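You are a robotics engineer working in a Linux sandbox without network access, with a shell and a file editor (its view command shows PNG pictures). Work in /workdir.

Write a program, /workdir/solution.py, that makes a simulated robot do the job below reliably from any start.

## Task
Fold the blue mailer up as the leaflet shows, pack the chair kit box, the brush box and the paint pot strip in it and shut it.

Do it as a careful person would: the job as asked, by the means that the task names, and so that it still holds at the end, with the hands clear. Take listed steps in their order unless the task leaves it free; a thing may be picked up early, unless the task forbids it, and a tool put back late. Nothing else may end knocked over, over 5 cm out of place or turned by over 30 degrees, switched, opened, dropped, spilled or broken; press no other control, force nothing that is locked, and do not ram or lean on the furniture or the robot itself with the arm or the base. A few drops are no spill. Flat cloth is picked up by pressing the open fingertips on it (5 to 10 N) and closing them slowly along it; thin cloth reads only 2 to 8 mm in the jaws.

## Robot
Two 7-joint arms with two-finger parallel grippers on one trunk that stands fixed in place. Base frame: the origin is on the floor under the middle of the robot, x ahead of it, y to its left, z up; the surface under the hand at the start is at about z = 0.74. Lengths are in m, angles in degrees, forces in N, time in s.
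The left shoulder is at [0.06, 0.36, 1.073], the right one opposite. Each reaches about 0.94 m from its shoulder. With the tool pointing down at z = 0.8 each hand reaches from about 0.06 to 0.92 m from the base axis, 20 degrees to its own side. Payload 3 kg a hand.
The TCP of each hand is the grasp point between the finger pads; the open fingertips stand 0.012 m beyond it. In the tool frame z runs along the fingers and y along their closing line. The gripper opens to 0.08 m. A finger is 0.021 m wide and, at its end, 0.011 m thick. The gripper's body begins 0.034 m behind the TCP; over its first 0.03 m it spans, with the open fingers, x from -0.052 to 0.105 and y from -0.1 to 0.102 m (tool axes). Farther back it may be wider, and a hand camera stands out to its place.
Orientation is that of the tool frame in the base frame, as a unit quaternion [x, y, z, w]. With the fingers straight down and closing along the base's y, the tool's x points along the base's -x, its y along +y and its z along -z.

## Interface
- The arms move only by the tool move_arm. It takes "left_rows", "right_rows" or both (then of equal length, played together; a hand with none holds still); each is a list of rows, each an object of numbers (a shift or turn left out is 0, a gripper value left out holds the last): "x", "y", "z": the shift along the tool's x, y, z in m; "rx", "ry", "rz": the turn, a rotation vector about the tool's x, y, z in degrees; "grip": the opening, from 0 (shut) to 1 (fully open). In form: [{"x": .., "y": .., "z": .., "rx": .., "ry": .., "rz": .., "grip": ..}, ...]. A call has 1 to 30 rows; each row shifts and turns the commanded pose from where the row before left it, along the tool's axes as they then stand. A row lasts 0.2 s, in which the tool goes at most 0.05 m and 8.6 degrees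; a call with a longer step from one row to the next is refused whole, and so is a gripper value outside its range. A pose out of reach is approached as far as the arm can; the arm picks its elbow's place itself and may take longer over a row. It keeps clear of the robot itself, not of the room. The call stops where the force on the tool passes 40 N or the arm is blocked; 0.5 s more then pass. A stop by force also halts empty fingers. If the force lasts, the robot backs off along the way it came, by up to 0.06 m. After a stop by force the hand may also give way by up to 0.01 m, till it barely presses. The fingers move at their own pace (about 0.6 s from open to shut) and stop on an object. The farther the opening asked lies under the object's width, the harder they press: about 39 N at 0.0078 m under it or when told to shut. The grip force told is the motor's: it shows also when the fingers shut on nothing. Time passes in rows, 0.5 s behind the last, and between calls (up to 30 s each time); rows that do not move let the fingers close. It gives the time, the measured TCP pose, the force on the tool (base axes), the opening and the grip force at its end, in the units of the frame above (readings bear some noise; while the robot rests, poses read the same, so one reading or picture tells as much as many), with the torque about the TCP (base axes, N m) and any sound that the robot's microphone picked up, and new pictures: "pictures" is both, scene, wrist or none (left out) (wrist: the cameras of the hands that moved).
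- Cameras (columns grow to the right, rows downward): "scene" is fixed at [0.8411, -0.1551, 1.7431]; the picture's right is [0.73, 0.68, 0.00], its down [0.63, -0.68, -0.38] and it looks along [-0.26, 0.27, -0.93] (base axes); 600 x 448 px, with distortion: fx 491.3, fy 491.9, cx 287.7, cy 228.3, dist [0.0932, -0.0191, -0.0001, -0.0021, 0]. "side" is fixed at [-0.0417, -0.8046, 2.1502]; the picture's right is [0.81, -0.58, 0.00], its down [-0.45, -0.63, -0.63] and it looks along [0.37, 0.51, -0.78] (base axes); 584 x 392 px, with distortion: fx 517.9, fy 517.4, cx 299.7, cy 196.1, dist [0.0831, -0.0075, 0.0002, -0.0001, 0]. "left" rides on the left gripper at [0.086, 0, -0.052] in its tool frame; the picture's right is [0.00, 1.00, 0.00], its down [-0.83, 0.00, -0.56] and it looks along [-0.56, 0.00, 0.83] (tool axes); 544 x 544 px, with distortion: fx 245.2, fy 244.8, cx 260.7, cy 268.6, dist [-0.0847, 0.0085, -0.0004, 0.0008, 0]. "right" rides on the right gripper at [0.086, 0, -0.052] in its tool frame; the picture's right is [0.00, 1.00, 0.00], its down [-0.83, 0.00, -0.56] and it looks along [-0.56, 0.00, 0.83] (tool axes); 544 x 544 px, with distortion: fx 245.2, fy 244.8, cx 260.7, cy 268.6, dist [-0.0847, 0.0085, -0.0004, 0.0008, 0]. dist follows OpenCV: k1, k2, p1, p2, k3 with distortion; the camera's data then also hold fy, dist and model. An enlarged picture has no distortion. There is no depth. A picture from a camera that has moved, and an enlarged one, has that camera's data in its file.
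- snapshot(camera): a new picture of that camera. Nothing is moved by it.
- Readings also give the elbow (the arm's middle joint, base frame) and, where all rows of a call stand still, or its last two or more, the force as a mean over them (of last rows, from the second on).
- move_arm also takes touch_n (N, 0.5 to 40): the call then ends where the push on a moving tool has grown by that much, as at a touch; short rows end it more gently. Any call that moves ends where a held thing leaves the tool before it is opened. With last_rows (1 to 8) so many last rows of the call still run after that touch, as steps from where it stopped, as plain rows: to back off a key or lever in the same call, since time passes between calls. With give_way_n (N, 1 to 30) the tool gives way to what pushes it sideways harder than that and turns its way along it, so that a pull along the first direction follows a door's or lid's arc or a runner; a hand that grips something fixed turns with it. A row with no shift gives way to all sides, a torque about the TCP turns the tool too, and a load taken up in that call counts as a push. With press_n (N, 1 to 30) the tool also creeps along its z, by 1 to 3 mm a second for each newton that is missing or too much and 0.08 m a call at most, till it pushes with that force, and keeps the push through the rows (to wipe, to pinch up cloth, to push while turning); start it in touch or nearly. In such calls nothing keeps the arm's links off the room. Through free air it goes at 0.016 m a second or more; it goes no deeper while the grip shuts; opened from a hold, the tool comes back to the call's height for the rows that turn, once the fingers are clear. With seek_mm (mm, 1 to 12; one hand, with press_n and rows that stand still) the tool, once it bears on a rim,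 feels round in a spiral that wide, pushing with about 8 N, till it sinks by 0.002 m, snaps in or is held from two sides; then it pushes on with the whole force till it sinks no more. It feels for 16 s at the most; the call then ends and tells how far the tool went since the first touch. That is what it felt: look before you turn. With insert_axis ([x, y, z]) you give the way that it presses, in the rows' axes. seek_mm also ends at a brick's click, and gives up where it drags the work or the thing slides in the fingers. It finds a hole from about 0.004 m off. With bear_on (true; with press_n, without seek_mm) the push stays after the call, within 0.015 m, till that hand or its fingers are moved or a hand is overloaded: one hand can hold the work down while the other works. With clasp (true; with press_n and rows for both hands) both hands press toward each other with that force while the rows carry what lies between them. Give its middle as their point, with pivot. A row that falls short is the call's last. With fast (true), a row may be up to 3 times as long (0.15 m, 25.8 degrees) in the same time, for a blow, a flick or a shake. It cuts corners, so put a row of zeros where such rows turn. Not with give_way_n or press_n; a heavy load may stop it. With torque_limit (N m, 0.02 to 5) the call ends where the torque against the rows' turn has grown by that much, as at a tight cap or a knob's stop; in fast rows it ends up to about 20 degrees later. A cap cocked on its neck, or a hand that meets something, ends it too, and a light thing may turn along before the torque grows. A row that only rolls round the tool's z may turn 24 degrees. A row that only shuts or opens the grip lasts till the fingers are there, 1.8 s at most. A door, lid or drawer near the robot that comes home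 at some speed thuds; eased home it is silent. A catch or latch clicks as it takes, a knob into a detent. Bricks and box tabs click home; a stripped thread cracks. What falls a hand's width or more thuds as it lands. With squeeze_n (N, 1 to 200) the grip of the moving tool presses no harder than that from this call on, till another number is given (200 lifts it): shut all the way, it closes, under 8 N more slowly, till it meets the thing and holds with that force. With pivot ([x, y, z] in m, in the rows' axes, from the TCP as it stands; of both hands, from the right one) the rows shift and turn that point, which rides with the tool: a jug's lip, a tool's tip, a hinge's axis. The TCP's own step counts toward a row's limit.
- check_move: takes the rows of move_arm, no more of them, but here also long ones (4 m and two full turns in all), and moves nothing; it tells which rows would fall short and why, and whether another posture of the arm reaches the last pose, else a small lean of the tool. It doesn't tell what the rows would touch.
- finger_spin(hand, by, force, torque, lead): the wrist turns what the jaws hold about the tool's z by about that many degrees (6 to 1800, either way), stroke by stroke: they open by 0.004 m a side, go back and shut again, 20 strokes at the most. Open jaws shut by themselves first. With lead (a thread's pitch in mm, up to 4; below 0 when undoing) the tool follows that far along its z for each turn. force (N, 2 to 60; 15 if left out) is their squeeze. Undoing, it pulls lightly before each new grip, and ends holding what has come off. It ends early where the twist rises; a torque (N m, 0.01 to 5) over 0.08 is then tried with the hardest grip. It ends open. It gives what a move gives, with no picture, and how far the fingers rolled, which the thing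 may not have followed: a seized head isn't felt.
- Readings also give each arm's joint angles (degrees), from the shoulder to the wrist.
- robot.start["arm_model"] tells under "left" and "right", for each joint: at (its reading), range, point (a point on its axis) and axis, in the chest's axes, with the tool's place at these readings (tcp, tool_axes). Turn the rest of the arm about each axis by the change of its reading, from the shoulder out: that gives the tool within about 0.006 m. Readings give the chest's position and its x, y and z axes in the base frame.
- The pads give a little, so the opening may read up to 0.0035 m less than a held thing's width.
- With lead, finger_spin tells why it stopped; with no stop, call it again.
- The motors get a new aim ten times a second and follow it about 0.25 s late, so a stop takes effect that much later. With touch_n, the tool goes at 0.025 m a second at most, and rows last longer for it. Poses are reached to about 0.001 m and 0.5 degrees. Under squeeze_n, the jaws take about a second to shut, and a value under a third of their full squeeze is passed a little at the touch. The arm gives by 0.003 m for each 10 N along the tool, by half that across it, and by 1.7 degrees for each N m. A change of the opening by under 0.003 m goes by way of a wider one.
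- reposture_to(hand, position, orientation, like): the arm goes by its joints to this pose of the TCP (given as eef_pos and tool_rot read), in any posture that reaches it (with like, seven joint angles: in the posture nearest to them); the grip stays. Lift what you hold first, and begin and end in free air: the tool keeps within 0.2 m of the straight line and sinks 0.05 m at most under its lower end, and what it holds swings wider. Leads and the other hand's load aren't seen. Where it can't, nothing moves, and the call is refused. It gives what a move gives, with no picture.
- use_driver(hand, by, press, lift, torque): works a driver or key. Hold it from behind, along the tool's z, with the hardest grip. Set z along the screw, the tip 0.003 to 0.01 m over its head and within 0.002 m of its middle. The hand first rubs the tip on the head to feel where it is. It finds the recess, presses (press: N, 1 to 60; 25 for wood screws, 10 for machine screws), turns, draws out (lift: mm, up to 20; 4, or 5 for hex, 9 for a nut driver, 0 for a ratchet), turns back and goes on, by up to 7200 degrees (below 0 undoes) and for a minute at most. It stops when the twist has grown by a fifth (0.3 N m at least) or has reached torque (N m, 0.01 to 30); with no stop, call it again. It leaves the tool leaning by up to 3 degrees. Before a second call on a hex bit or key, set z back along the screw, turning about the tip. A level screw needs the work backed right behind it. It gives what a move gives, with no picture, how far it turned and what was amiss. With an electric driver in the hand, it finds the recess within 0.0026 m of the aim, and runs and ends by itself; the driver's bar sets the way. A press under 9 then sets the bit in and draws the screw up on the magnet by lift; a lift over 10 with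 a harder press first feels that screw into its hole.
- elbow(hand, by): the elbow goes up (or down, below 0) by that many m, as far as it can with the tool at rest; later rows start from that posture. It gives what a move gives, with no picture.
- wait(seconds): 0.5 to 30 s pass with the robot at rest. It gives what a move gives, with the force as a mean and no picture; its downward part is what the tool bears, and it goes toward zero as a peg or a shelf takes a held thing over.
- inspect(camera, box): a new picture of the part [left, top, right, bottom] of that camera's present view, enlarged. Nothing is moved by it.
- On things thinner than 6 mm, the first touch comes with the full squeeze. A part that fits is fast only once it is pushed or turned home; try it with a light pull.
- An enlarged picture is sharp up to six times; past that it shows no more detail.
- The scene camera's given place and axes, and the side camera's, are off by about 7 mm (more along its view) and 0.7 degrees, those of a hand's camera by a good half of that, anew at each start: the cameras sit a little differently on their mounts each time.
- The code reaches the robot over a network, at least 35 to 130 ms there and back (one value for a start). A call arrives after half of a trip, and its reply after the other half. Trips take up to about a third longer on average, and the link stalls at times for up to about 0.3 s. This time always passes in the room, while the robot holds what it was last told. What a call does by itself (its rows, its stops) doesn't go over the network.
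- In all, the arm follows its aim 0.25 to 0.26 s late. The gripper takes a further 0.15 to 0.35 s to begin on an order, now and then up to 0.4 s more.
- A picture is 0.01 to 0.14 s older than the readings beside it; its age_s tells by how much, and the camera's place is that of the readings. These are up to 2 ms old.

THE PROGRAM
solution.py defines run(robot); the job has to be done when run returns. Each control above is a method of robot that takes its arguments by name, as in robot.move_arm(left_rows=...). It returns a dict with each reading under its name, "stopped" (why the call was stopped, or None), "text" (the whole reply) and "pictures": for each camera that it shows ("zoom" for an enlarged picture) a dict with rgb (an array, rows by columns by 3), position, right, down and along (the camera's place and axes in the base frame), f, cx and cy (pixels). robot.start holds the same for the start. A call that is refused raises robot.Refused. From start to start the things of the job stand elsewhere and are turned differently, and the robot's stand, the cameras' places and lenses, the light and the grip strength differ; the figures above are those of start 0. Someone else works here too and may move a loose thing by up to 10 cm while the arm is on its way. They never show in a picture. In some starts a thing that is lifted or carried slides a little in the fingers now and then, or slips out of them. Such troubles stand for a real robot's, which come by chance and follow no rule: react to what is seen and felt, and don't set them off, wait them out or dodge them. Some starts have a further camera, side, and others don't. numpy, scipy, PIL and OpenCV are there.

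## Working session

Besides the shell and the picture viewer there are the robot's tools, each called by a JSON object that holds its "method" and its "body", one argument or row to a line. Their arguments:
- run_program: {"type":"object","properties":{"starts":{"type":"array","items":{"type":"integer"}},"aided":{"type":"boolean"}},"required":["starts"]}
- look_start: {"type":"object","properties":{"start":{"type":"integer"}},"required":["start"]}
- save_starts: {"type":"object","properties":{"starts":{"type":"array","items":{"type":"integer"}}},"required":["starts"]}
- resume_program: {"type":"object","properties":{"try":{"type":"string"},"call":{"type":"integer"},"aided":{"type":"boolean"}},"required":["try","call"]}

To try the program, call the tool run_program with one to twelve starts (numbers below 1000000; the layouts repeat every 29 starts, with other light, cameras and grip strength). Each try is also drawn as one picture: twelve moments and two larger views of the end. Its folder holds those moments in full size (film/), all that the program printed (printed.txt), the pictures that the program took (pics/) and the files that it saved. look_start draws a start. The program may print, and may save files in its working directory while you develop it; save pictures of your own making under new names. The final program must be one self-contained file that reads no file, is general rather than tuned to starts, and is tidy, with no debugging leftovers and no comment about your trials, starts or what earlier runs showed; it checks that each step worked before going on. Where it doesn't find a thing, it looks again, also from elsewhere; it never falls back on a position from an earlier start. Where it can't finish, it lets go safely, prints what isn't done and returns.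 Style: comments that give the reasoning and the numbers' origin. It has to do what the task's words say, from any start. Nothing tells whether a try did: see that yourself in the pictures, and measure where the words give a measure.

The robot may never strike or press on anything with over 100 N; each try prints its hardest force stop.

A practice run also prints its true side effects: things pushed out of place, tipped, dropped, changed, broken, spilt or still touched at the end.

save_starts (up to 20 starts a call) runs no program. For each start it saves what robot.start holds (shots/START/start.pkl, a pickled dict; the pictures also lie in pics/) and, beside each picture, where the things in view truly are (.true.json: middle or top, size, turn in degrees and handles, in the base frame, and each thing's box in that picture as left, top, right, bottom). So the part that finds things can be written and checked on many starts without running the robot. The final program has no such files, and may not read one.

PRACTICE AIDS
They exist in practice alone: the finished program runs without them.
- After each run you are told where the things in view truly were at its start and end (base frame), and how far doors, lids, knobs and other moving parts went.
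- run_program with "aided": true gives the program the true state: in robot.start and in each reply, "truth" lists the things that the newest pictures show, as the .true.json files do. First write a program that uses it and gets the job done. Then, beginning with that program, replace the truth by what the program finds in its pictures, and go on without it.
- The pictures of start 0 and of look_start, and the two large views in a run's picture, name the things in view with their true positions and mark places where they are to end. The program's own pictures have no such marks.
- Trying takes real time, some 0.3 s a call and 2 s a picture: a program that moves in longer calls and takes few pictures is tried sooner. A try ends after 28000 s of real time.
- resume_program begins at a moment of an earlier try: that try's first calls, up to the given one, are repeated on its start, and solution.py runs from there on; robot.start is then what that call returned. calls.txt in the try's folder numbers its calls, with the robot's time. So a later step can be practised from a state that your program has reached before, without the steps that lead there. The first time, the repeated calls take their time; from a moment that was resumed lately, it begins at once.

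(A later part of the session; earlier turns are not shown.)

```bash
cd /workdir; cat dev/src/a_base.py dev/src/b_card.py
```

```text
"""Fold the blue mailer as its leaflet shows, pack the three things in it and shut it.

The blank is slid to the table's edge, where a finger gets under its front wall.  From then on
one hand holds the box while the other folds.  A crease springs back to about 0.63 of its
deepest fold, so each flap is folded well past its place first.  Before and after each step the
hand cameras fit a jointed model of the card, which gives the box's place and tells whether the
step worked.

Lengths are in mm, angles in degrees, forces in N.  Most poses are written in the box's frame:
origin on the table under the middle of the floor panel, x to the right, y toward the lid.
"""
import itertools

import cv2
import numpy as np
from scipy import ndimage, sparse
from scipy.optimize import least_squares
from scipy.sparse.csgraph import dijkstra
from scipy.spatial.transform import Rotation

X, Y, Z = np.eye(3)
LEFT, RIGHT = -1, 1              # also the sign of x on that side of the box
FRONT, BACK = -1, 1              # the sign of y
NAME = {LEFT: 'left', RIGHT: 'right'}
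TABLE = 740.0                    # height of the table top, from the robot's description
SHOULDER = {LEFT: np.array([60.0, 360.0]), RIGHT: np.array([60.0, -360.0])}
SHOULDER_HEIGHT = 333.0          # over the table
REACH = 790.0                    # from the shoulder to the wrist, with the elbow still a little bent
WRIST = 207.0                    # from the TCP back to the wrist's axes
FINGER_END = 12.0                # the fingertips stand this far beyond the TCP
FINGER_HALF = 10.5               # half a finger's width
FINGER_THICK = 11.0


class Trouble(Exception):
    """A step did not go as planned."""


# ---------------------------------------------------------------------------------- geometry

def cs(angle):
    return np.cos(np.radians(angle)), np.sin(np.radians(angle))


def unit(v):
    return np.asarray(v, float) / np.linalg.norm(v)


def wrap(angle):
    return (angle + 180) % 360 - 180


def rot(axis, angle):
    return cv2.Rodrigues(unit(axis) * np.radians(angle))[0]


def axes(z, y):
    """Tool axes with the fingers along z and their closing line as near to y as it can be."""
    z = unit(z)
    y = unit(y - z * (y @ z))
    return np.column_stack([np.cross(y, z), y, z])


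def leaning(azimuth, lean):
    """Tool axes with the hand's body leaning toward the azimuth, its camera on the upper side."""
    return rot(Z, azimuth) @ rot(Y, lean) @ axes(-Z, Y)


def outward(side):
    """The azimuth that points away from the box on this side."""
    return 90 - 90 * side


def between(keys, count):
    """Rows of numbers that run through the keys, count to each stretch, the first key left out."""
    keys = np.array(keys, float)
    return [a + (b - a) * k / count for a, b in zip(keys, keys[1:]) for k in range(1, count + 1)]


class Pose:
    """Place and axes of the TCP, with an opening of the jaws if that is to change."""

    def __init__(self, p, R, gap=None):
        self.p, self.R, self.gap = np.array(p, float), R, gap

    def moved(self, x=0.0, y=0.0, z=0.0):
        return Pose(self.p + (x, y, z), self.R)

    def back(self, distance):
        return Pose(self.p - distance * self.R[:, 2], self.R)

    def opened(self, gap):
        return Pose(self.p, self.R, gap)


def tip(point, R, x=0.0, y=0.0, gap=None):
    """The pose that brings the spot (x, y) of the plane of the fingertips' ends to the point."""
    return Pose(np.asarray(point, float) - R @ (x, y, FINGER_END), R, gap)


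class Frame:
    """A frame that lies on the table."""

    def __init__(self, x, y, yaw):
        self.x, self.y, self.yaw = x, y, yaw
        self.origin, self.R = np.array([x, y, TABLE]), rot(Z, yaw)

    def point(self, p):
        return self.origin + np.asarray(p, float) @ self.R.T

    def local(self, p):
        return (np.asarray(p, float) - self.origin) @ self.R

    def pose(self, pose):
        return Pose(self.point(pose.p), self.R @ pose.R, pose.gap)

    def local_pose(self, pose):
        return Pose(self.local(pose.p), self.R.T @ pose.R, pose.gap)


ROOM = Frame(0.0, 0.0, 0.0)      # the base frame, with z counted from the table top


# ------------------------------------------------------------------------------------ motion

class Arms:
    """Moves the hands through poses given in self.frame, or in a frame named in the call."""

    GIVE = np.array([0.15, 0.15, 0.3])       # mm a newton along the tool's axes

    def __init__(self, robot):
        self.robot, self.reading, self.frame = robot, robot.start, ROOM
        self.aim, self.doubt, self.heard = {}, {}, ''
        for side in NAME:
            self.catch_up(side)

    def call(self, control, **arguments):
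        try:
            reply = getattr(self.robot, control)(**arguments)
        except self.robot.Refused as refusal:
            raise Trouble(f'{control} was refused: {refusal}')
        if 'left_eef_pos' in reply:
            self.reading = reply
        self.heard += ''.join(line for line in reply['text'].split('\n') if line.startswith('heard'))
        return reply

    def measured(self, side):
        """The hand's pose in the base frame."""
        name = NAME[side]
        return Pose(1000 * np.array(self.reading[name + '_eef_pos']),
                    Rotation.from_quat(self.reading[name + '_tool_rot']).as_matrix())

    def pose(self, side):
        return self.frame.local_pose(self.measured(side))

    def aimed(self, side):
        return self.frame.local_pose(self.aim[side])

    def force(self, side):
        return np.array(self.reading[NAME[side] + '_contact_force']) @ self.frame.R

    def gap(self, side):
        return 1000 * self.reading[NAME[side] + '_finger_gap']

    def loaded(self, side):
        return np.linalg.norm(self.force(side)) > 2.5        # a free hand reads up to 2 N

    def catch_up(self, side):
        """Rows count from the commanded pose: the measured one plus what the arm gives."""
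        pose = self.measured(side)
        if self.loaded(side):
            pose.p -= pose.R @ (self.GIVE * (pose.R.T @ self.frame.R @ self.force(side)))
        self.aim[side], self.doubt[side] = pose, 2.0

    def refine(self, side):
        """Each move ends about 0.6 mm off at random, so a free hand's readings are averaged in."""
        aim, pose, share = self.aim[side], self.measured(side), self.doubt[side] / (self.doubt[side] + 0.4)
        self.aim[side] = Pose(aim.p + share * (pose.p - aim.p),
                              aim.R @ cv2.Rodrigues(share * cv2.Rodrigues(aim.R.T @ pose.R)[0])[0])
        self.doubt[side] = (1 - share) * self.doubt[side] + 0.06

    def together(self, paths, step=40.0, turn=7.0, frame=None, **options):
        """Moves the hands in step through their lists of poses; tells why it stopped, if it did."""
        frame = frame or self.frame
        rows, ends, at = {s: [] for s in paths}, {s: [] for s in paths}, dict(self.aim)
        for goals in zip(*paths.values()):
            goals = dict(zip(paths, map(frame.pose, goals)))
            spin = {s: Rotation.from_matrix(at[s].R.T @ g.R).as_rotvec(degrees=True) for s, g in goals.items()}
            count = max(1, *(int(np.ceil(max(np.linalg.norm(g.p - at[s].p) / step, np.linalg.norm(spin[s]) / turn)))
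                             for s, g in goals.items()))
            for side, goal in goals.items():
                shift, twist = (goal.p - at[side].p) / count, spin[side] / count
                for k in range(count):
                    row = dict(zip(('x', 'y', 'z', 'rx', 'ry', 'rz'),
                                   map(float, [*(at[side].R.T @ shift / 1000), *twist])))
                    if k == 0 and goal.gap is not None:
                        row['grip'] = float(np.clip(goal.gap / 80, 0, 1))
                    at[side] = Pose(at[side].p + shift, at[side].R @ cv2.Rodrigues(np.radians(twist))[0])
                    rows[side].append(row)
                    ends[side].append(at[side])
        for first in range(0, len(next(iter(rows.values()))), 30):
            part = slice(first, first + 30)
            reply = self.call('move_arm', **{NAME[s] + '_rows': rows[s][part] for s in paths}, **options)
            stop, short = reply['stopped'], 'out of reach' in reply['text']
            miss = max(np.linalg.norm(self.measured(s).p - ends[s][part][-1].p) for s in paths)
            for side in paths:
                self.aim[side] = ends[side][part][-1]
                if stop or short or 'press_n' in options:
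                    self.catch_up(side)
                elif not self.loaded(side):
                    self.refine(side)
            if stop and 'as much as was asked' not in stop and 'left the tool' not in stop:
                raise Trouble(stop)
            if short and miss > 4 and 'press_n' not in options:
                raise Trouble('a pose was out of reach')
            if stop:
                return stop
        return None

    def go(self, side, *poses, **options):
        return self.together({side: poses}, **options)

    def grip(self, side, gap, **options):
        self.go(side, self.aimed(side).opened(gap), **options)

    def press(self, side, *forces, way=-Z, rows=5, **options):
        """Pushes with each force in turn.  A first touch above 6 N would overshoot to a force stop."""
        for force in forces:
            here = self.aimed(side)
            self.go(side, *[here] * rows, press_n=force, insert_axis=[float(v) for v in here.R.T @ way], **options)

    def reposture(self, side, pose, joints):
        """Goes to the pose through free air, in the arm's posture nearest to these joint angles."""
        pose = self.frame.pose(pose)
        self.call('reposture_to', hand=NAME[side], position=[float(v) for v in pose.p / 1000],
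                  orientation=[float(v) for v in Rotation.from_matrix(pose.R).as_quat()], like=list(joints))
        self.catch_up(side)


    def relax(self, side):
        """An elbow that has swung round stays so, and would meet the other arm: brings it back up."""
        if abs(self.reading[NAME[side] + '_joint angles'][0]) > 80:      # the shoulder is turned over
            self.reposture(side, self.aimed(side), (0, 0, 0, 125, 0, 50, 0))
        x, y = unit(self.measured(side).back(WRIST).p[:2] - SHOULDER[side])
        if abs((1000 * np.array(self.reading[NAME[side] + '_elbow'][:2]) - SHOULDER[side]) @ (-y, x)) > 45:
            self.call('elbow', hand=NAME[side], by=0.2)
            self.catch_up(side)

# ---------------------------------------------------------------------------------- the card
# The die-cut as measured in enlarged pictures.  The card is 3 thick and creased at mid depth.

HALF_CARD = 1.5
HALF_WIDTH, HALF_DEPTH = 88.2, 51.5          # of the floor panel
FRONT_HEIGHT, BACK_HEIGHT, LID_LENGTH = 65.5, 67.1, 99.5
EAR_CREASE, WING_CREASE = 85.0, 77.2         # their distance from the middle
MIDDLE = np.array([0.0, 47.0, 0.0])          # about the blank's centre of area
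END = {FRONT: 'front', BACK: 'back'}


def part(side, name):
    return f'{NAME[side]} {name}'


def ear(side, end):
    return part(side, END[end] + ' ear')


def rectangle(x0, x1, y0, y1):
    return [(x0, y0), (x1, y0), (x1, y1), (x0, y1)]


def cut_panels():
    """name: (parent, way from the crease to the free edge, the crease's distance that way, outline)."""
    tuck = [(72.5, 218.1), (72.5, 259), (69.6, 270), (61.5, 278), (50.5, 281)]
    flap = [(85, 54.3), (127, 54.3), (132, 59), (132, 101), (107, 114.5), (85, 116)]
    wing = [(77.2, 121.7), (86.7, 122.5), (96.4, 125.8), (105.6, 131.1), (115.8, 140), (125.6, 150.3),
            (135, 163), (135, 191), (77.2, 212.2)]
    panels = {'floor': (None, Y, 0, rectangle(-88.2, 88.2, -51.5, 51.5)),
              'front wall': ('floor', -Y, 51.5, rectangle(-85, 85, -117, -51.5)),
              'back wall': ('floor', Y, 51.5, rectangle(-85, 85, 51.5, 118.6)),
              'lid': ('back wall', Y, 118.6, rectangle(-77.5, 77.5, 118.6, 218.1)),
              'tuck flap': ('lid', Y, 218.1, tuck + [(-x, y) for x, y in tuck[::-1]])}
    for side in NAME:
        for name, parent, crease, outline in (
                ('front ear', 'front wall', 85, [(x, -y) for x, y in flap]),
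                ('back ear', 'back wall', 85, flap),
                ('lid wing', 'lid', 77.2, wing),
                ('outer wall', 'floor', 88.2, rectangle(88.2, 155.3, -52.7, 52.7)),
                ('wall top', part(side, 'outer wall'), 155.3, rectangle(155.3, 162.2, -48.7, 48.7)),
                ('inner wall', part(side, 'wall top'), 162.2,
                 [(162.2, -48.5), (226.5, -45.6), (226.5, 45.6), (162.2, 48.5)])):
            panels[part(side, name)] = (parent, side * X, crease, [(side * x, y) for x, y in outline])
    return panels


PANELS = cut_panels()
FLAT = {name: 0.0 for name in PANELS if name != 'floor'}


def outline_points(spacing):
    """Points along the edges of all panels of the flat blank."""
    points = []
    for _, _, _, outline in PANELS.values():
        for a, b in zip(np.array(outline, float), np.roll(outline, -1, axis=0)):
            points += list(np.linspace(a, b, int(np.linalg.norm(b - a) / spacing) + 1, endpoint=False))
    return np.array(points)


def on_lid(back, lid, along, off=0.0):
    """(y, z) of the point that lies along the lid from its crease and off its inner face."""
    c, s = cs(back + lid)
    return np.array([HALF_DEPTH + BACK_HEIGHT * cs(back)[0] + along * c - off * s,
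                     HALF_CARD + BACK_HEIGHT * cs(back)[1] + along * s + off * c])


# The things to pack, widest first so that they stack: length and width.  All are 16 high.
THINGS = {'chair kit box': (112, 52), 'brush box': (125, 32), 'paint pot strip': (108, 22)}
THING_HEIGHT = 16.0
BOARD_HALF, BOARD_HEIGHT = np.array([75.0, 125.0]), 12.0     # the board that they lie on
```

```bash
cd /workdir; cat dev/src/e_job.py
```

```text
# ------------------------------------------------------------------------- poses at the card

def lookout(side):
    """From here the hand's camera sees the whole box, and the hand is clear of the other one."""
    return camera_pose(np.array([side * 227.0, -66.0, 320.0]), np.array([0.0, 50.0, 115.0]))


def across(side, lean, pitch=0.0):
    """Tool axes with the closing line across a side wall and the body leaning outward."""
    return rot(X, pitch) @ rot(Y, side * lean) @ axes(-Z, -X)


def aside(side):
    """Half way between the lookout and the poses with the camera on top, so the wrist turns the near way."""
    return Pose((side * 240, -20, 230), across(side, 25))


def resting(point, R, gap=None):
    """The pose in which the lowest corner of the shut fingertips is as high as the point."""
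    return tip(np.asarray(point) + Z * (FINGER_HALF * abs(R[2, 0]) + FINGER_THICK * abs(R[2, 1])), R, gap=gap)


class Pinch:
    """A grip on the front wall, near one end of it and leaning outward to make room for the other hand."""

    def __init__(self, side, x=58.0, height=57.0, lean=30.0):
        self.side, self.x, self.height, self.lean = side, x, height, lean

    def pose(self, angle, y=-HALF_DEPTH, z=HALF_CARD):
        """The hand's pose when the wall stands at the angle over its crease at (y, z)."""
        c, s = cs(angle)
        R = rot(X, 90 - angle) @ rot(Y, self.side * self.lean) @ axes(-Z, -self.side * Y)
        return Pose((self.side * self.x, y - self.height * c, z + self.height * s), R)

    def fork(self, angle, slope, depth, below, gap):
        """Open jaws, sloping down toward the wall; the lower pad reaches depth past its edge, below it."""
        (c, s), (C, S) = cs(angle), cs(slope)
        along, off = depth - FINGER_END, gap / 2 - below
        return Pose((self.side * self.x, -HALF_DEPTH - FRONT_HEIGHT * c - HALF_CARD * s + along * C + off * S,
                     HALF_CARD + FRONT_HEIGHT * s - HALF_CARD * c - along * S + off * C), self.pose(slope).R, gap)


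def level_hand(side, slope):
    """Tool axes of a hand that comes level from the side to grip a flap that rises at this slope."""
    return rot(X, slope - 90) @ leaning(outward(side), 90)


def tuck_pose(side, back, lid, tuck, stretch=0.0, least=0.0):
    """A grip on the side of the tuck flap, 48 from its crease, for these angles of the three creases."""
    slope = back + lid + tuck
    return Pose((side * 60, *(on_lid(back, lid, LID_LENGTH) + (48 + stretch) * np.array(cs(slope)))),
                level_hand(side, max(slope, least)))


def tipped(y, z, angle):
    """Where (y, z) goes when the floor panel is tipped up about its back crease."""
    c, s = cs(angle)
    return HALF_DEPTH - (HALF_DEPTH - y) * c + z * s, (HALF_DEPTH - y) * s + z * c


# ----------------------------------------------------------------------------------- the job

class Job:
    OVERHANG = 32.0      # of the front wall past the table's edge: room for a finger under it

    def __init__(self, robot):
        self.arms = Arms(robot)
        self.eyes = Eyes(self.arms)
        self.fold = dict(FLAT)       # the creases' angles as last seen or as expected
        self.pinch = None            # the grip that holds the box now
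        self.edge = self.front_at_rest = None

    @property
    def box(self):
        return self.arms.frame

    def lid_angles(self):
        return self.fold['back wall'], self.fold['lid'], self.fold['tuck flap']

    def expect(self, angles):
        self.fold.update(angles)

    def park(self, side):
        self.arms.go(side, Pose((470, -side * 430, 300), axes(-Z, Y)), frame=ROOM)

    def look(self, *loose):
        """Measures the box's place and the loose creases with the cameras of the free hands."""
        free = [side for side in NAME if not self.pinch or self.pinch.side != side]
        self.arms.together({side: [lookout(side).opened(80)] for side in free})
        for side in free:
            self.arms.relax(side)
        self.arms.frame, self.fold = self.eyes.fit_box(free, self.box, self.fold, loose)

    # ------------------------------------------------------------------- sliding the blank

    def blank_goal(self):
        x = self.edge - self.OVERHANG + HALF_DEPTH + FRONT_HEIGHT
        return best_place(self.eyes.clearance, [x], [-90.0], outline_points(20) @ ((1.05, 0, 0), (0, 1, 0)))[0]

    def blank_at_edge(self):
        goal = self.blank_goal()
        return abs(self.box.x - goal.x) < 7 and -10 < self.box.y - goal.y < 30 and abs(wrap(self.box.yaw + 90)) < 4

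    def carry(self, cage, frames):
        arms, blank = self.arms, self.box
        low = 1.2        # higher, a fingertip may ride up on the card; lower, it may stick to the table
        half_way = frames[len(frames) // 2].yaw
        half_way = blank.yaw + wrap(half_way - blank.yaw)
        # The fingertips stay square to the card; of the four ways, that with most travel in the wrist.
        turns = {side: 90 * round((roll - half_way) / 90) for side, roll in ((LEFT, 30), (RIGHT, 75))}

        def corner(frame, side, out, z, gap=None):       # a hand leans about the corner of its fingertips
            (place, way), square = cage[side], rot(Z, turns[side]) @ axes(-Z, Y)
            lean, _ = reach_corner(side, frame.point((*place, 0))[:2], frame.R[:2, :2] @ way)
            x, y, _ = square.T @ (*(-FINGER_THICK * way), 0)
            return tip((*(place + (out - FINGER_THICK) * way), z), rot((way[1], -way[0], 0), lean) @ square, x, y, gap)

        def both(*spots, **options):
            arms.together({side: [corner(self.box, side, *spot) for spot in spots] for side in NAME}, **options)

        self.turn_wrists({side: blank.pose(corner(blank, side, 12, 130)) for side in NAME})
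        both((12, 130, 0), (12, 40))
        if not self.eyes.blank_still_at(blank):
            return both((12, 130))
        both((12, 15))
        both((12, 5), step=8)
        both((12, low), (1, low), step=4)
        arms.together({side: [ROOM.local_pose(frame.pose(corner(frame, side, 1, low))) for frame in frames]
                       for side in NAME}, step=9, turn=2.6, frame=ROOM)
        arms.frame = frames[-1]
        both((6, 2), (10, 25), step=8)
        both((25, 130))

    def turn_wrists(self, goals):
        """Goes to downward poses by way of the wrists' middle, so that neither turns into its stop."""
        self.arms.together({side: [Pose(ROOM.local((goal.p + self.arms.aim[side].p) / 2), rot(Z, 45) @ axes(-Z, Y)),
                                   ROOM.local_pose(goal)] for side, goal in goals.items()}, frame=ROOM)

    def bring_blank(self):
        """One move of the blank toward the edge, with its front wall toward the robot."""
        plan = plan_carry(self.box, self.blank_goal(), self.edge, self.eyes.clearance)
        if not plan:
            raise Trouble('no two corners of the blank are in reach')
        self.carry(*plan)

    def look_at_blank(self):
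        self.arms.frame = self.eyes.find_blank(self.box)
        for side in NAME:
            self.arms.relax(side)

    # ---------------------------------------------------------------------- holding the box

    def pin(self, side, x, y, azimuth):
        """Holds the flat card down at (x, y) with the shut fingers, leaning out of the other hand's way."""
        arms, R = self.arms, leaning(azimuth, 32)
        arms.go(side, resting((x, y, 110), R, gap=0), resting((x, y, 40), R))
        arms.relax(side)
        arms.go(side, resting((x, y, 8), R), step=10)
        arms.press(side, 6)
        arms.press(side, 25, bear_on=True)
        for _ in range(2):       # a leaning hand also pushes sideways, by 3.5 N for each mm it is off
            drift = arms.force(side) * (1, 1, 0)
            if np.linalg.norm(drift) > 2:
                arms.go(side, *[arms.aimed(side).moved(*drift / 3.5)] * 3, press_n=25, bear_on=True,
                        insert_axis=[float(v) for v in R.T @ -Z])

    def lift_off(self, side, out=80.0):
        here = self.arms.aimed(side)
        self.arms.go(side, here.moved(z=20), here.moved(x=side * out, z=130), aside(side))

    def check_pinch(self, side, what):
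        if not 1.5 < self.arms.gap(side) < 5.5:      # the card reads 2.5 to 3
            raise Trouble(f'the {what} is not in the jaws')

    def bear_down(self):
        self.check_pinch(self.pinch.side, 'front wall')
        self.arms.press(self.pinch.side, 5, rows=4)
        self.arms.press(self.pinch.side, 10, rows=3, bear_on=True)

    def hold(self, side):
        """Has this hand hold the box by its front wall and press it to the table."""
        if self.pinch and self.pinch.side == side:
            return
        if self.pinch:
            self.let_go()
            self.look()
        arms, pinch = self.arms, Pinch(side)
        pose = pinch.pose(min(self.fold['front wall'] + 2, 88))
        arms.go(side, pose.back(60).moved(z=30).opened(48), pose.back(40))
        arms.go(side, pose, step=20)
        arms.grip(side, 0)
        self.check_pinch(side, 'front wall')
        self.pinch = pinch
        arms.go(side, pinch.pose(90))
        self.bear_down()
        self.expect({'front wall': 90})

    def let_go(self):
        if self.pinch:
            arms, side = self.arms, self.pinch.side
            arms.go(side, self.pinch.pose(max(self.front_at_rest, 64)))
            arms.grip(side, 32)
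            arms.go(side, arms.aimed(side).back(70), lookout(side))
            self.pinch = None
            self.expect({'front wall': self.front_at_rest})

    def make_room(self, areas, hands=()):
        """Slides the held box to where it and these areas round it are clear, and these poses in reach."""
        arms, pinch, angle = self.arms, self.pinch, self.fold['front wall']
        areas = areas + [area(RIGHT, -135, 135, 50, 245, high=True)]        # under the lid
        areas += [area(side, 0, 228 if self.fold[part(side, 'outer wall')] < 20 else 135, -60, 60) for side in NAME]
        goal, cost = best_place(self.eyes.clearance, np.arange(self.edge + 67, 680, 6), np.arange(-102.0, -65, 6),
                                np.vstack(areas), hands)
        if cost(self.box) > cost(goal) + 25 or self.box.x < self.edge + 60:
            arms.go(pinch.side, pinch.pose(angle, z=2.5))
            arms.frame = goal
            arms.go(pinch.side, pinch.pose(angle, z=2.5), pinch.pose(angle), step=15, turn=3)
            self.bear_down()

    def tuck_approach(self, side):
        """The poses that lead to the grip on the tuck flap."""
        grip = tuck_pose(side, *self.lid_angles(), least=60 if self.fold['lid'] < -20 else 0)     # clear of the table
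        return [grip.moved(x=side * 100, y=-30, z=90).opened(80), grip.moved(x=side * 55, z=8), grip]

    def room_for_tuck(self, side, *areas):
        poses = self.tuck_approach(side)
        y = poses[-1].p[1]
        self.make_room([area(side, 90, 190, y - 100, y + 70), area(side, 90, 330, y - 60, y + 30), *areas],
                       [(side, pose) for pose in poses])

    def take_tuck(self, side):
        self.arms.go(side, aside(side), *self.tuck_approach(side), step=30)
        self.arms.grip(side, 0)
        self.check_pinch(side, 'tuck flap')

    def swing(self, side, *keys, count=8):
        """Leads the held tuck flap through these (back wall, lid, tuck, stretch)."""
        self.arms.go(side, *[tuck_pose(side, *key) for key in between(keys, count)], step=15)

    def drop_tuck(self, side):
        self.arms.grip(side, 64)
        here = self.arms.aimed(side)
        self.arms.go(side, here.back(100), here.back(140).moved(z=80), aside(side))

    # ------------------------------------------------------------------------ front and back

    def raise_walls(self):
        """Forks the front wall up at the table's edge, then turns the floor over onto the pinned lid."""
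        arms, pinch = self.arms, Pinch(RIGHT, x=62.0, height=57.5, lean=0.0)
        start, slope, end = self.fold['front wall'], 48.0, 56.0
        arms.go(LEFT, aside(LEFT))
        self.pin(LEFT, -45, 5, 150)
        fork = pinch.fork(start, slope, 22, 4, 48)
        arms.go(RIGHT, fork.moved(y=-21, z=110).opened(48), fork.moved(y=-21), step=30)
        arms.go(RIGHT, fork, step=8)
        arms.go(RIGHT, *[pinch.fork(*key, 0, 48) for key in between([(start, slope, 22), (end, end, 20)], 11)],
                *[pinch.fork(end, end, 20, 0, gap) for gap in (38, 28, 18, 10, 3)])
        arms.grip(RIGHT, 0)
        self.expect({'front wall': 28})
        self.check_pinch(RIGHT, 'front wall')
        arms.go(LEFT, arms.aimed(LEFT).moved(z=20), arms.aimed(LEFT).moved(z=60))
        if self.box.x > 540:     # on a far table the lid is only in reach while the floor overhangs
            held = arms.aimed(RIGHT)
            arms.frame = Frame(max(self.box.x - 100, 535), self.box.y, self.box.yaw)
            arms.go(RIGHT, held, step=12)
        self.pin(LEFT, -62, 200, 150)

        def page(angle):     # the floor turned up about its back crease, the hand nearly as it was
            return pinch.pose(end + angle / 21, *tipped(-HALF_DEPTH - 0.5, HALF_CARD, angle))

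        # Turned by 128, the back wall stays at about 50 once the floor lies flat again.
        arms.go(RIGHT, *map(page, np.linspace(5, 128, 22)), *map(page, np.linspace(123, 60, 10)))
        self.check_pinch(RIGHT, 'front wall')
        self.lift_off(LEFT)
        box = self.box
        arms.frame = Frame(max(box.x + 15, self.edge + 75), box.y, box.yaw)
        arms.go(RIGHT, pinch.pose(80, z=6), step=8, turn=3)
        arms.press(RIGHT, 5, rows=10)
        pinch.height = (arms.pose(RIGHT).p[2] - HALF_CARD) / cs(80)[1]      # the wall slips a little in the jaws
        arms.go(RIGHT, pinch.pose(80))
        self.pinch, self.front_at_rest = pinch, 45.0
        self.expect({'front wall': 80, 'back wall': 51})
        self.bear_down()
        self.room_for_tuck(LEFT)

    def crease_lid(self):
        """With the tuck flap for a handle, folds the back wall far in, the lid back and the tuck in.

        The lid then hangs back, out of the hands' way, and its weight no longer opens the back wall.
        """
        self.hold(RIGHT)
        self.take_tuck(LEFT)
        back, lid, tuck = self.lid_angles()
        # Wall and lid are one straight strut.  It kinks the right way if it is pushed together while the
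        # wall is still near its rest and the tuck is bent backward: to 22 over level, the wrist's limit.
        kink = [(back + 2, 0, 20 - back, 2), (back + 19, -33, 36 - back, 0)] if lid > -20 else []
        self.swing(LEFT, (back, lid, tuck, 0), *kink, count=6)
        self.swing(LEFT, (back + 19, -33, 36 - back, 0), (99, -50, -10, 0), count=8)
        self.swing(LEFT, (99, -50, -10, 0), (138, -100, 40, 0), count=14)
        self.swing(LEFT, (138, -100, 40, 0), (112, -95, 88, 0), (70, -45, 48, 0))
        self.check_pinch(LEFT, 'tuck flap')
        self.drop_tuck(LEFT)
        self.expect({'back wall': 62, 'lid': -47, 'tuck flap': 42})
< truncated lines 305-333 >
...lds else ((90, 171), (wall + 2, wall))
        R, gap = across(side, 20, 10 if end == BACK and not yields else 0), 44

        def finger(x, y, z):
            return tip((side * x, end * y, z), R, y=side * (gap + FINGER_THICK) / 2)

        def on_ear(angle):       # 33 from the ear's crease and 28 up the wall
            (c, s), (C, S) = cs(angle), cs(np.interp(angle, turns, walls))
            up, inward = np.interp(angle, (50, 95), (57, 28)), 33 * s - HALF_CARD * c
            normal = unit((s, c * S))
            off = normal * (abs(normal) @ (FINGER_THICK / 2, FINGER_HALF))
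            # An ear that leans over the finger bears on it with its top edge, and would wedge under
            # the flare of the shank; so until the ear is upright the fingertip keeps near that edge.
            z = HALF_CARD + np.interp(angle, (70, 100), (57 - 16 / S, 28)) * S + inward * C
            return finger(EAR_CREASE + 33 * c + HALF_CARD * s + off[0], HALF_DEPTH + up * C - inward * S + off[1],
                          max(np.interp(angle, (110, 140), (37, 28 if yields else 37)), z))

        arms, y = self.arms, HALF_DEPTH + 64 * cs(walls[0])[0] + 26
        arms.go(side, finger(165, y, 130).opened(gap), finger(165, y, 42))
        arms.go(side, finger(120, y, 42), on_ear(0), step=12)
        arms.go(side, *map(on_ear, np.linspace(10, 171, 17)), *map(on_ear, np.arange(156, 60, -15)),
                on_ear(66).moved(z=55), step=25)
        self.expect({ear(side, end): 85})

    def fold_ears(self, side):
        self.hold(-side)
        self.make_room([area(side, 90, 230, -110, 150)])
        for end in (BACK, FRONT):
            if self.fold[ear(side, end)] < 72:
                self.fold_ear(side, end)
        self.arms.go(side, self.arms.aimed(side).moved(x=side * 40, z=80))

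    def raise_side(self, side):
        """Tips the box up so that a finger gets under the side wall, and creases the wall upright."""
        self.hold(-side)
        self.make_room([area(side, 90, 305, -90, 40)])
        arms, pinch, R = self.arms, self.pinch, leaning(outward(side), 50)
        rigid = self.fold[part(-side, 'inner wall')] > 60        # the front wall is locked to the floor
        tilt = 26.0 if rigid else 30.0

        def finger(x, y, z):
            return tip((side * x, y, z), R, x=FINGER_HALF)

        def under(angle, tilt, radius=108.0):
            c, s = cs(angle)
            y, z = tipped(np.interp(angle, (30, 70), (-27, -1)), radius * s, tilt)
            return finger(HALF_WIDTH + radius * c, y - 11, z)

        def holder(tilt):
            return pinch.pose(90 + rigid * tilt, *tipped(-HALF_DEPTH, 1.0, tilt))

        entry = finger(202, tipped(-27, 0, tilt)[0] - 11, 19)
        arms.go(side, aside(side), entry.back(100).moved(z=30).opened(0), entry.back(60))
        arms.go(-side, *map(holder, np.linspace(0, tilt, 8)))
        arms.go(side, entry, under(0, tilt, 112), *[under(a, tilt) for a in np.linspace(5, 30, 6)], step=12)
        keys = between([(30, tilt), (55, 0)], 8)
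        arms.together({side: [under(*key) for key in keys], -side: [holder(t) for _, t in keys]})
        self.bear_down()
        arms.go(side, *[under(a, 0, 104) for a in np.linspace(61, 97, 7)])
        arms.go(side, finger(60, -12, 94), finger(50, -12, 80), step=8)      # on over the top, creasing that too
        arms.go(side, finger(70, -12, 105), finger(130, -12, 112), finger(190, -12, 110), finger(210, -12, 150), step=20)
        arms.go(side, aside(side))
        self.expect({part(side, 'outer wall'): 45, part(side, 'wall top'): 38, part(side, 'inner wall'): 10})

    def roll_side(self, side):
        """Straddles the raised wall with the open jaws, so that the palm rolls its upper half down inside."""
        arms = self.arms

        def straddle(x, z, lean, gap):       # (x, z) is the end of the outer pad
            return tip((side * x, -4, z), across(side, lean), y=-side * gap / 2, gap=gap)

        keys = [(200, 85, 40, 56), (165, 55, 42, 56), (135, 32, 45, 56), (113, 44, 45, 54), (100, 50, 45, 54),
                (90, 52, 45, 54), (90, 52, 35, 50), (90, 50, 25, 44), (90, 45, 15, 38), (90.5, 36, 4, 36), (91, 29, 0, 33)]
        arms.go(side, straddle(200, 140, 40, 56), straddle(*keys[0]), *[straddle(*key) for key in between(keys, 4)])
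        arms.press(side, 6, 15)
        # Eased off by 4, the jaws bring the tab over its slot; loosely shut, they let the palm push it home.
        z = arms.pose(side).p[2] - FINGER_END + 4
        shut = straddle(90.2, z, 0, 9.6).opened(0)
        arms.heard = ''
        for pose, options in [(straddle(90.2, z, 0, gap), {}) for gap in (27, 21, 15, 10)] + [(shut, {}), (shut, {'squeeze_n': 5})]:
            for _ in range(3):       # the wall springing in the jaws can pass for a lost load, and end the call
                if not arms.go(side, pose, pose, pose, **options):
                    break
        arms.press(side, 6, 15, 28)
        arms.grip(side, 28, squeeze_n=200)
        arms.go(side, straddle(99, 110, 0, 28), straddle(130, 170, 0, 28))
        self.expect({part(side, name): 90 for name in ('outer wall', 'wall top', 'inner wall', 'front ear', 'back ear')})
        self.expect({'back wall': max(self.fold['back wall'], 84)})

    def lock_first_side(self, side):
        """The wall top only comes down over upright ears, so the other hand holds the back wall up."""
        self.room_for_tuck(-side, area(side, 90, 240, -50, 30))
        self.let_go()
        self.look('back wall', 'lid', 'tuck flap')
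        self.take_tuck(-side)
        back, lid, tuck = self.lid_angles()
        # Folded to 80, the tuck's spring keeps the free floor panel down on the table; yet it slides a little.
        self.swing(-side, (back, lid, max(tuck, 60 - back - lid), 0), (back + 4, lid, 80, 0), (97, -35, 80, 0))
        self.expect({'back wall': 90, 'lid': -30, 'tuck flap': 82})
        self.arms.go(side, lookout(side))
        for _ in range(3):
            self.arms.frame, self.fold = self.eyes.fit_box([side], self.box, self.fold, ('back wall', 'lid', 'tuck flap'))
            if self.fold['back wall'] > 87:
                break
            self.arms.go(-side, tuck_pose(-side, 97, -35, 80), step=8)
        self.roll_side(side)
        self.swing(-side, (97, -35, 80, 0), (86, -42, 45, 0))
        self.drop_tuck(-side)
        self.expect({'back wall': 88, 'lid': -49, 'tuck flap': 46})

    def lock_second_side(self, side):
        self.hold(-side)
        self.make_room([area(side, 90, 240, -40, 30)])
        self.roll_side(side)

    # --------------------------------------------------------------------------------- the lid

    def fold_wing(self, side):
        """Pinches the wing round to 66, then pushes it flat on the lid; it springs back to about 94."""
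        self.hold(-side)
        self.make_room([area(side, 90, 220, 50, 200, high=True)])
        arms, (back, lid, _) = self.arms, self.lid_angles()
        slope = max(back + lid + 8, 30)

        def at(slope, out, off, turn, gap, finger=False):
            normal = np.cross(X, (0, *cs(slope)))
            c, s = cs(turn)
            closing = side * normal * c - X * s
            R = axes(np.cross(-Y, closing), closing)
            p = (side * (WING_CREASE + out), *on_lid(back + 3, slope - back - 3, 57, off))
            return tip(p, R, y=-side * gap / 2, gap=gap) if finger else Pose(p, R, gap)

        def pinching(angle, turn, gap):
            return at(slope, *(50 * np.array(cs(angle))), turn, gap)

        def pushing(slope, out, off, share):     # the lid gives way under the push, to 22 below level
            return at(slope - (slope + 22) * share, out, off, 66, 24, finger=True)

        push = [(19, 41, 0), (4, 44, 0), (-10, 43, 0.05), (-23, 39, 0.18), (-35, 33, 0.36), (-46, 25, 0.55),
                (-54, 16, 0.75), (-57, 6, 1)]
        arms.go(side, at(slope, 110, 70, 60, 70), at(slope, 85, 25, 38, 70), pinching(0, 38, 70), step=30)
        arms.go(side, *[pinching(*key) for key in between([(0, 38, 70), (38, 38, 8)], 10)],
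                *[pinching(a, a, 8) for a in np.linspace(44, 66, 5)])
        arms.go(side, *[pushing(slope, *key) for key in push[:3]], step=5)
        arms.go(side, *[pushing(slope, *key) for key in push[3:]], step=8, turn=4)
        arms.go(side, *[pushing(slope - 8, *key) for key in push[-2:0:-1]], step=12)
        arms.go(side, *[pushing(slope, *key, 0) for key in ((10, 50), (20, 85), (90, 110))], step=20)
        self.expect({part(side, 'lid wing'): 94, 'lid': -63})

    def pin_side(self, side):
        """Lays a nearly level hand on a side wall's top, where the lid passes it."""
        arms, R = self.arms, leaning(outward(side), 82)

        def at(x, z):
            return tip((side * x, -22, z), R, x=-FINGER_HALF)

        arms.go(side, aside(side), at(155, 120).opened(0), at(85.5, 95))
        arms.go(side, at(85.5, 74), step=10)
        arms.press(side, 6)
        arms.press(side, 18, bear_on=True)

    def shut(self):
        """Lifts the lid from behind, then lowers it with the open jaws astride the tuck's crease.

        One finger bears on the lid and the other bends the tuck in, so its edge passes the front wall.
        """
        arms, side, gap = self.arms, LEFT, 62.0
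        back, lid, _ = self.lid_angles()
        slope = back + lid + 11
        self.pin_side(-side)

        def hand(yz, roll, gap, x=50.0):
            return tip((side * x, *yz), level_hand(side, roll - 90), gap=gap)

        def behind(slope, roll, off=-15.0, x=50.0):
            return hand(on_lid(86, slope - 86, 76, off), roll, 0, x)

        def astride(opening, from_crease, roll, gap=gap):    # placed by where the back finger meets the lid
            c, s = cs(roll)
            spot = on_lid(89, 91 - opening, LID_LENGTH - from_crease, -HALF_CARD)
            return hand(spot + (gap / 2 * c + FINGER_HALF * s, gap / 2 * s - FINGER_HALF * c), roll, gap)

        def bending(opening, tuck, down_tuck):       # the front finger meets the tuck that far from its crease
            corner = HALF_CARD * np.tan(np.radians(tuck / 2))
            c, s = cs(tuck)
            skew = np.degrees(np.arcsin((down_tuck + corner) * s / gap))
            return astride(opening, gap * cs(skew)[0] - (down_tuck + corner) * c - corner, 180 - opening + skew)

        arms.go(side, aside(side), behind(slope + 40, 180, x=190), behind(slope, 180, -36, x=130),
                behind(slope, 180, -36), step=30)
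        arms.go(side, *[behind(*key) for key in [(slope, 175)] + between([(slope, 175), (105, 120)], 7)], step=12)
        arms.go(side, *[astride(75, 20, 122, g) for g in np.linspace(0, gap, 6)])
        # The tuck is bent no further than its way in needs: its spring against the wall keeps the lid shut.
        keys = [(72, 40, 50), (62, 62, 50), (54, 82, 49), (46, 98, 47), (38, 107, 45), (32, 107, 42), (26, 105, 33),
                (21, 103, 24)]
        arms.go(side, *[bending(*key) for key in between(keys, 5)])
        arms.go(side, astride(21, 40, 182), step=5)
        arms.go(side, *[astride(*key, 182) for key in between([(21, 40), (1, 30)], 10)])
        arms.press(side, 6)
        here = arms.aimed(side)
        arms.go(side, here.moved(z=50), here.back(100).moved(z=100), aside(side))
        self.lift_off(-side, 100)
        self.expect({'back wall': 88, 'lid': 88, 'tuck flap': 90, 'front wall': 85})

    def press_lid(self):
        arms, R = self.arms, across(LEFT, 10)
        arms.go(LEFT, resting((0, -32, 150), R, gap=0), resting((0, -32, 95), R))
        arms.go(LEFT, resting((0, -32, 80), R), step=8)
        arms.press(LEFT, 5, 12)
        arms.go(LEFT, resting((0, -32, 150), R))

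    # --------------------------------------------------------------------------------- packing

    def pack(self, name):
        arms, width = self.arms, THINGS[name][1]
        level = list(THINGS).index(name)
        self.park(LEFT)
        things = self.eyes.find_things()
        for hover in (90, 45):
            thing, top = things[name]
            R = rot(Z, (thing.yaw + 45) % 180 - 45) @ axes(-Z, Y)
            arms.go(RIGHT, Pose((thing.x, thing.y, top + hover + 60), R, 80), Pose((thing.x, thing.y, top + hover), R), frame=ROOM)
            things = self.eyes.refit_things(things)
        thing, top = things[name]
        room = {-1: 9.0, 1: 9.0}
        for other, (frame, _) in things.items():
            x, y, _ = thing.local(frame.origin)
            if other != name and abs(x) < 70:
                way = int(np.sign(y))
                room[way] = min(room[way], (abs(y) - (width + THINGS[other][1]) / 2 - FINGER_THICK) / 2)
        R = rot(Z, (thing.yaw + 45) % 180 - 45) @ axes(-Z, Y)
        grasp = Pose(ROOM.local(thing.point((0, (room[1] - room[-1]) / 2, top + 4))), R)
        arms.go(RIGHT, grasp.moved(z=20).opened(width + room[1] + room[-1]), grasp.moved(z=20), frame=ROOM)
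        if arms.go(RIGHT, grasp, step=10, touch_n=8, frame=ROOM):
            raise Trouble('a finger came down on something')
        arms.grip(RIGHT, 0)
        arms.go(RIGHT, grasp.moved(z=30), step=10, frame=ROOM)
        if abs(arms.gap(RIGHT) - width + 2) > 4:
            raise Trouble(f'the {name} is not in the jaws')
        R = axes(-Z, -Y)
        arms.go(RIGHT, grasp.moved(z=150), frame=ROOM)
        arms.go(RIGHT, Pose((0, -10, 190), R), Pose((0, 2, 110), R), step=30)
        arms.go(RIGHT, Pose((0, 2, max(46, 3 + THING_HEIGHT * (level + 1) + 5)), R), step=10, touch_n=8)
        arms.grip(RIGHT, width + 10)
        arms.go(RIGHT, Pose((0, 2, 110), R), Pose((0, -10, 190), R), step=25)

    # ------------------------------------------------------------------------------ the whole

    def work(self):
        self.edge, self.arms.frame = self.eyes.survey()
        for _ in range(8):
            if self.blank_at_edge():
                break
            self.bring_blank()
            self.look_at_blank()
        self.raise_walls()
        self.look('back wall')
        self.crease_lid()
        self.look('back wall', 'lid', 'tuck flap')
        self.overfold_front()
        self.look('front wall', 'back wall')
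        self.fold_ears(RIGHT)
        self.look('back wall', ear(RIGHT, BACK), ear(RIGHT, FRONT))
        self.raise_side(RIGHT)
        self.lock_first_side(RIGHT)
        self.look('back wall', 'lid')
        self.fold_ears(LEFT)
        self.look(ear(LEFT, BACK), ear(LEFT, FRONT))
        self.raise_side(LEFT)
        self.look()
        self.lock_second_side(LEFT)
        self.look()
        for side in (LEFT, RIGHT):
            self.fold_wing(side)
            self.look(part(side, 'lid wing'))
        self.make_room([area(LEFT, 90, 300, 0, 240)], [(RIGHT, Pose((0, 0, 46), axes(-Z, Y)))])
        self.let_go()
        self.look()
        for name in THINGS:
            self.pack(name)
        self.look()
        self.shut()
        self.look()
        self.press_lid()
        self.look()


def run(robot):
    Job(robot).work()
```

```bash
cd /workdir; sed -n 300,336p dev/src/e_job.py; cat dev/src/c_truth.py dev/src/z_dev.py dev/src/m.py; cat dev/build dev/sm
```

```text
        self.swing(LEFT, (99, -50, -10, 0), (138, -100, 40, 0), count=14)
        self.swing(LEFT, (138, -100, 40, 0), (112, -95, 88, 0), (70, -45, 48, 0))
        self.check_pinch(LEFT, 'tuck flap')
        self.drop_tuck(LEFT)
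        self.expect({'back wall': 62, 'lid': -47, 'tuck flap': 42})

    def overfold_front(self):
        """Presses the front wall down to about 148, from where it springs back to nearly upright."""
        arms, R = self.arms, across(RIGHT, 12)
        arms.go(LEFT, aside(LEFT))
        self.pin(LEFT, -140, -10, 180)
        self.let_go()

        def on_wall(angle):
            c, s = cs(angle)
            return tip((42, -HALF_DEPTH - 54 * c - HALF_CARD * s, HALF_CARD + 54 * s - HALF_CARD * c), R, x=-FINGER_HALF)

        arms.go(RIGHT, tip((42, -125, 110), R, gap=0), tip((42, -125, 35), R))
        arms.go(RIGHT, on_wall(90), *map(on_wall, np.linspace(97, 138, 7)), step=10)
        arms.press(RIGHT, 8, 16, 24, way=unit((0, 0.3, -0.95)))
        arms.go(RIGHT, *map(on_wall, np.linspace(135, 90, 7)), tip((42, -85, 50), R), tip((42, -85, 110), R), step=15)
        arms.go(RIGHT, lookout(RIGHT))
        self.lift_off(LEFT)
        self.front_at_rest = 83.0
        self.expect({'front wall': 83})

    # ---------------------------------------------------------------------------- side walls

    def fold_ear(self, side, end):
        """One finger of the open jaws sweeps the ear round to 171; it springs back to about 85."""
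        wall = self.fold[END[end] + ' wall']
        yields = wall < 75       # a back wall that no side holds yet gives way to the push
        # Through the ear, the finger first drags such a wall upright and later pushes it back.
        turns, walls = ((0, 15, 70, 110, 171), (wall, 80, 84, 68, wall - 16)) if yields else ((90, 171), (wall + 2, wall))
        R, gap = across(side, 20, 10 if end == BACK and not yields else 0), 44

        def finger(x, y, z):

_Eyes=Eyes
class Eyes(_Eyes):
    def __init__(s,arms): _Eyes.__init__(s,arms); s.T={}
    def shoot(s,sides,*more):
        a=s.arms; pics={}; T={}
        for side in sides:
            r=a.call('snapshot',camera=NAME[side]); T.update(things(r)); pics[side]=r['pictures'][NAME[side]]
        s.T.update(T); s.now=T
        dump(sys._getframe(1).f_code.co_name,dict(pics=pics,truth=T,reading={k:v for k,v in a.reading.items() if k.startswith(('left_','right_'))},more=more,mounts=dict(s.mounts)))
        return [View(pics[side],side,s.mounts,arm_balls(a,side,True)+arm_balls(a,-side,False)) for side in sides]
    def thing(s,n): t=s.T[n]; return Frame(t['centre'][0]*1000,t['centre'][1]*1000,t['yaw'])
    def survey(s):
        r=_Eyes.survey(s); print('SURVEY',r[0],r[1].x,r[1].y,r[1].yaw,s.mounts); print('BOARD',s.board,s.thing('brush box').origin); return r
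    def blank_still_at(s,B):
        r=_Eyes.blank_still_at(s,B); print('STILL',r); return r
    def fit_box(s,sides,box,fold,loose):
        s.shoot(sides,(box.x,box.y,box.yaw),dict(fold),loose); T=s.now; fold=dict(fold)
        for n in fold:
            t=T.get('blue mailer '+n) or (n=='tuck flap' and T.get('blue mailer tuck'))
            if t: fold[n]=t['now']
        return s.thing('blue mailer'),fold
    def things(s): return {n:(s.thing(n),s.T[n]['centre'][2]*1000-TABLE+8) for n in THINGS if s.T[n]['centre'][2]>0.755 and np.linalg.norm(s.arms.frame.local(s.thing(n).origin))>90}
    def find_things(s):
        s.arms.go(RIGHT,viewpoint(RIGHT,s.board,-150,110,290).opened(80),frame=ROOM); s.shoot([RIGHT]); return s.things()
    def refit_things(s,things): s.shoot([RIGHT]); return s.things()

# ---- development wrapper
import pickle, sys, builtins, traceback, os
np.set_printoptions(precision=1, suppress=True, linewidth=160)
REAL = 'S' not in globals() and 'Sim' not in globals()
_LOG = open('log.txt', 'w') if REAL else sys.stdout
def print(*a): builtins.print(*a, file=_LOG, flush=True)
EDGES={(0.581, 0.227): 400, (0.521, 0.128): 350, (0.526, 0.245): 400, (0.542, 0.123): 450, (0.549, 0.13): 400, (0.578, 0.139): 450, (0.583, 0.299): 400, (0.52, 0.065): 400, (0.461, 0.179): 350, (0.628, 0.235): 500, (0.528, 0.199): 400, (0.726, 0.341): 500, (0.711, 0.182): 450, (0.499, 0.171): 400, (0.608, 0.362): 450, (0.586, 0.059): 450, (0.524, 0.085): 400, (0.55, 0.222): 350, (0.619, 0.184): 450, (0.53, 0.23): 400, (0.672, 0.232): 450, (0.45, 0.166): 350, (0.531, 0.167): 400, (0.553, 0.151): 400, (0.649, 0.098): 400, (0.596, 0.073): 450, (0.544, 0.089): 450, (0.776, 0.199): 550, (0.635, 0.223): 450}
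def things(r):
    t=r.get('truth',[])
    if isinstance(t,dict): t=t.get('things',t)
    return {x['name']:x for x in t}
def angles(t):
    o=' '.join(''.join(w[0] for w in n.split()[2:]).upper()+f"={x['now']:.0f}" for n,x in sorted(t.items()) if 'now' in x and abs(x['now'])>2.5)
    if 'blue mailer' in t: m=t['blue mailer']; o+=f" | {m['centre'][0]*1000:.0f} {m['centre'][1]*1000:.0f} {m['yaw']}"+(f" tilt {m['tilt']}" if m['tilt']>1 else '')
    return o
_N=[0]
def dump(tag,o):
    _N[0]+=1
    for p in o['pics'].values(): p=dict(p)
    pickle.dump(o,open(f'look{_N[0]:03d}_{tag}.pkl','wb'))
    print(f'LOOK {_N[0]} {tag}:',angles(o['truth']))
_call=Arms.call; _C=[0]
def call(s,control,**kw):
    if REAL and _J: _ST[_C[0]]=pickle.dumps(enc(_J[0])); pickle.dump((_C[0],_ST[_C[0]]),_SF); _SF.flush()
    _C[0]+=1
    f=sys._getframe(1); chain=[]
    while f:
        if isinstance(f.f_locals.get('self'),Job) and f.f_code.co_name[0]!='<': chain.append(f'{f.f_code.co_name}')
        f=f.f_back
    r=_call(s,control,**kw)
    if control!='snapshot':
        o=f"#{_C[0]} {chain[0] if chain else ''}"
        for k in NAME:
            n=NAME[k]
            if n+'_rows' in kw or kw.get('hand')==n: o+=f" {n[0].upper()}{np.round(s.pose(k).p,1).tolist()} F{np.round(s.force(k)).astype(int).tolist()} g{s.gap(k):.1f} q{np.round(r[n+'_joint angles']).astype(int).tolist()}".replace(', ',',')
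        print(o)
        x=' | '.join(l for l in r['text'].split('\n') if l and not l.startswith(('time','left_','right_','chest','left joints allow','right joints allow','stops so far')))
        if x: print('  !!',x[:400])
        if not REAL: print('       ',s.robot.report())
    return r
Arms.call=call
_refine=Arms.refine; _ERR=[]
def refine(s,side):
    _ERR.append((_C[0],side,*(s.measured(side).p-s.aim[side].p),s.doubt[side])); _refine(s,side)
Arms.refine=refine
_J=[]; _ST={}; _SF=open('states.pkl','wb') if REAL else None
SKIP=('robot','reading','views','T','now','card','distances')
def enc(o,top=None):
    if type(o).__name__ in('Job','Arms','Eyes','Pose','Frame','Pinch','Card'):
        return ('__o',type(o).__name__,{k:enc(v) for k,v in o.__dict__.items() if k not in SKIP and not callable(v) and not(k=='arms' and type(o).__name__!='Job')})
    if isinstance(o,dict): return {k:enc(v) for k,v in o.items()}
    if type(o) in(list,tuple): return type(o)(enc(v) for v in o)
    return o
def dec(o,into=None):
    if type(o) is tuple and len(o)==3 and isinstance(o[0],str) and o[0]=='__o':
        n=into if into is not None else object.__new__(globals()[o[1]])
        for k,v in o[2].items(): setattr(n,k,dec(v,getattr(n,k,None) if k in('arms','eyes') else None))
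        return n
    if isinstance(o,dict): return {k:dec(v) for k,v in o.items()}
    if type(o) in(list,tuple): return type(o)(dec(v) for v in o)
    return o
def restore(job,run,n):
    f=open(f'/workdir/runs/{run}/states.pkl','rb')
    while True:
        k,b=pickle.load(f)
        if k==n: dec(pickle.loads(b),job); _C[0]=n; return
def see(job,tag='',cam='side'):
    r=job.arms.call('snapshot',camera=cam); print('SEE',tag,angles(things(r)))
def run(robot):
    job=Job(robot); _J.append(job)
    try: MAIN(job)
    except Exception:
        e=sys.exc_info(); print('FAIL',repr(e[1]),[(f.name,f.lineno) for f in traceback.extract_tb(e[2])][2:])
    print('END',angles(things(robot.snapshot(camera='scene')))); np.save('err.npy',np.array(_ERR))
def MAIN(job): job.work()

def MAIN(job):
    a=job.arms; a.frame=Frame(548,128,-91); job.pinch=Pinch(LEFT); job.fold.update({'back wall':62,'lid':-46,'front wall':90})
    go=a.go
    def slow(side,*poses,**k):
        if len(poses)<20: return go(side,*poses,**k)
        for i,j in ((0,4),(4,8),(8,10),(10,12),(12,14),(14,17),(17,99)):
            go(side,*poses[i:j],**k); see(job,j); see(job,j,'right')
    a.go=slow
    job.fold_ear(RIGHT,BACK)
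#!/bin/bash
# build [truth|vision] [main.py]
cd /workdir/dev/src; cat a_base.py b_card.py c_vision.py c_eyes.py $([ "$1" = truth ] && echo c_truth.py || echo c_spy.py) d_plan.py e_job.py z_dev.py $2 > /workdir/solution.py; python3 -m pyflakes /workdir/solution.py 2>/dev/null | grep -v -E "redefinition|imported but"; python3 -m py_compile /workdir/solution.py
#!/bin/bash
# summary of the runs with this number prefix
for d in /workdir/runs/$1_*; do echo "== $(basename $d)"; grep -E "!!|FAIL|END|${2:-NOTHING}" $d/log.txt | sed -E 's/ [A-Z]+=-?[01]( |$)/ /g; s/ \(the readings are.*one//; s/approached as far as the arm can//' | cut -c1-${3:-230}; done
```

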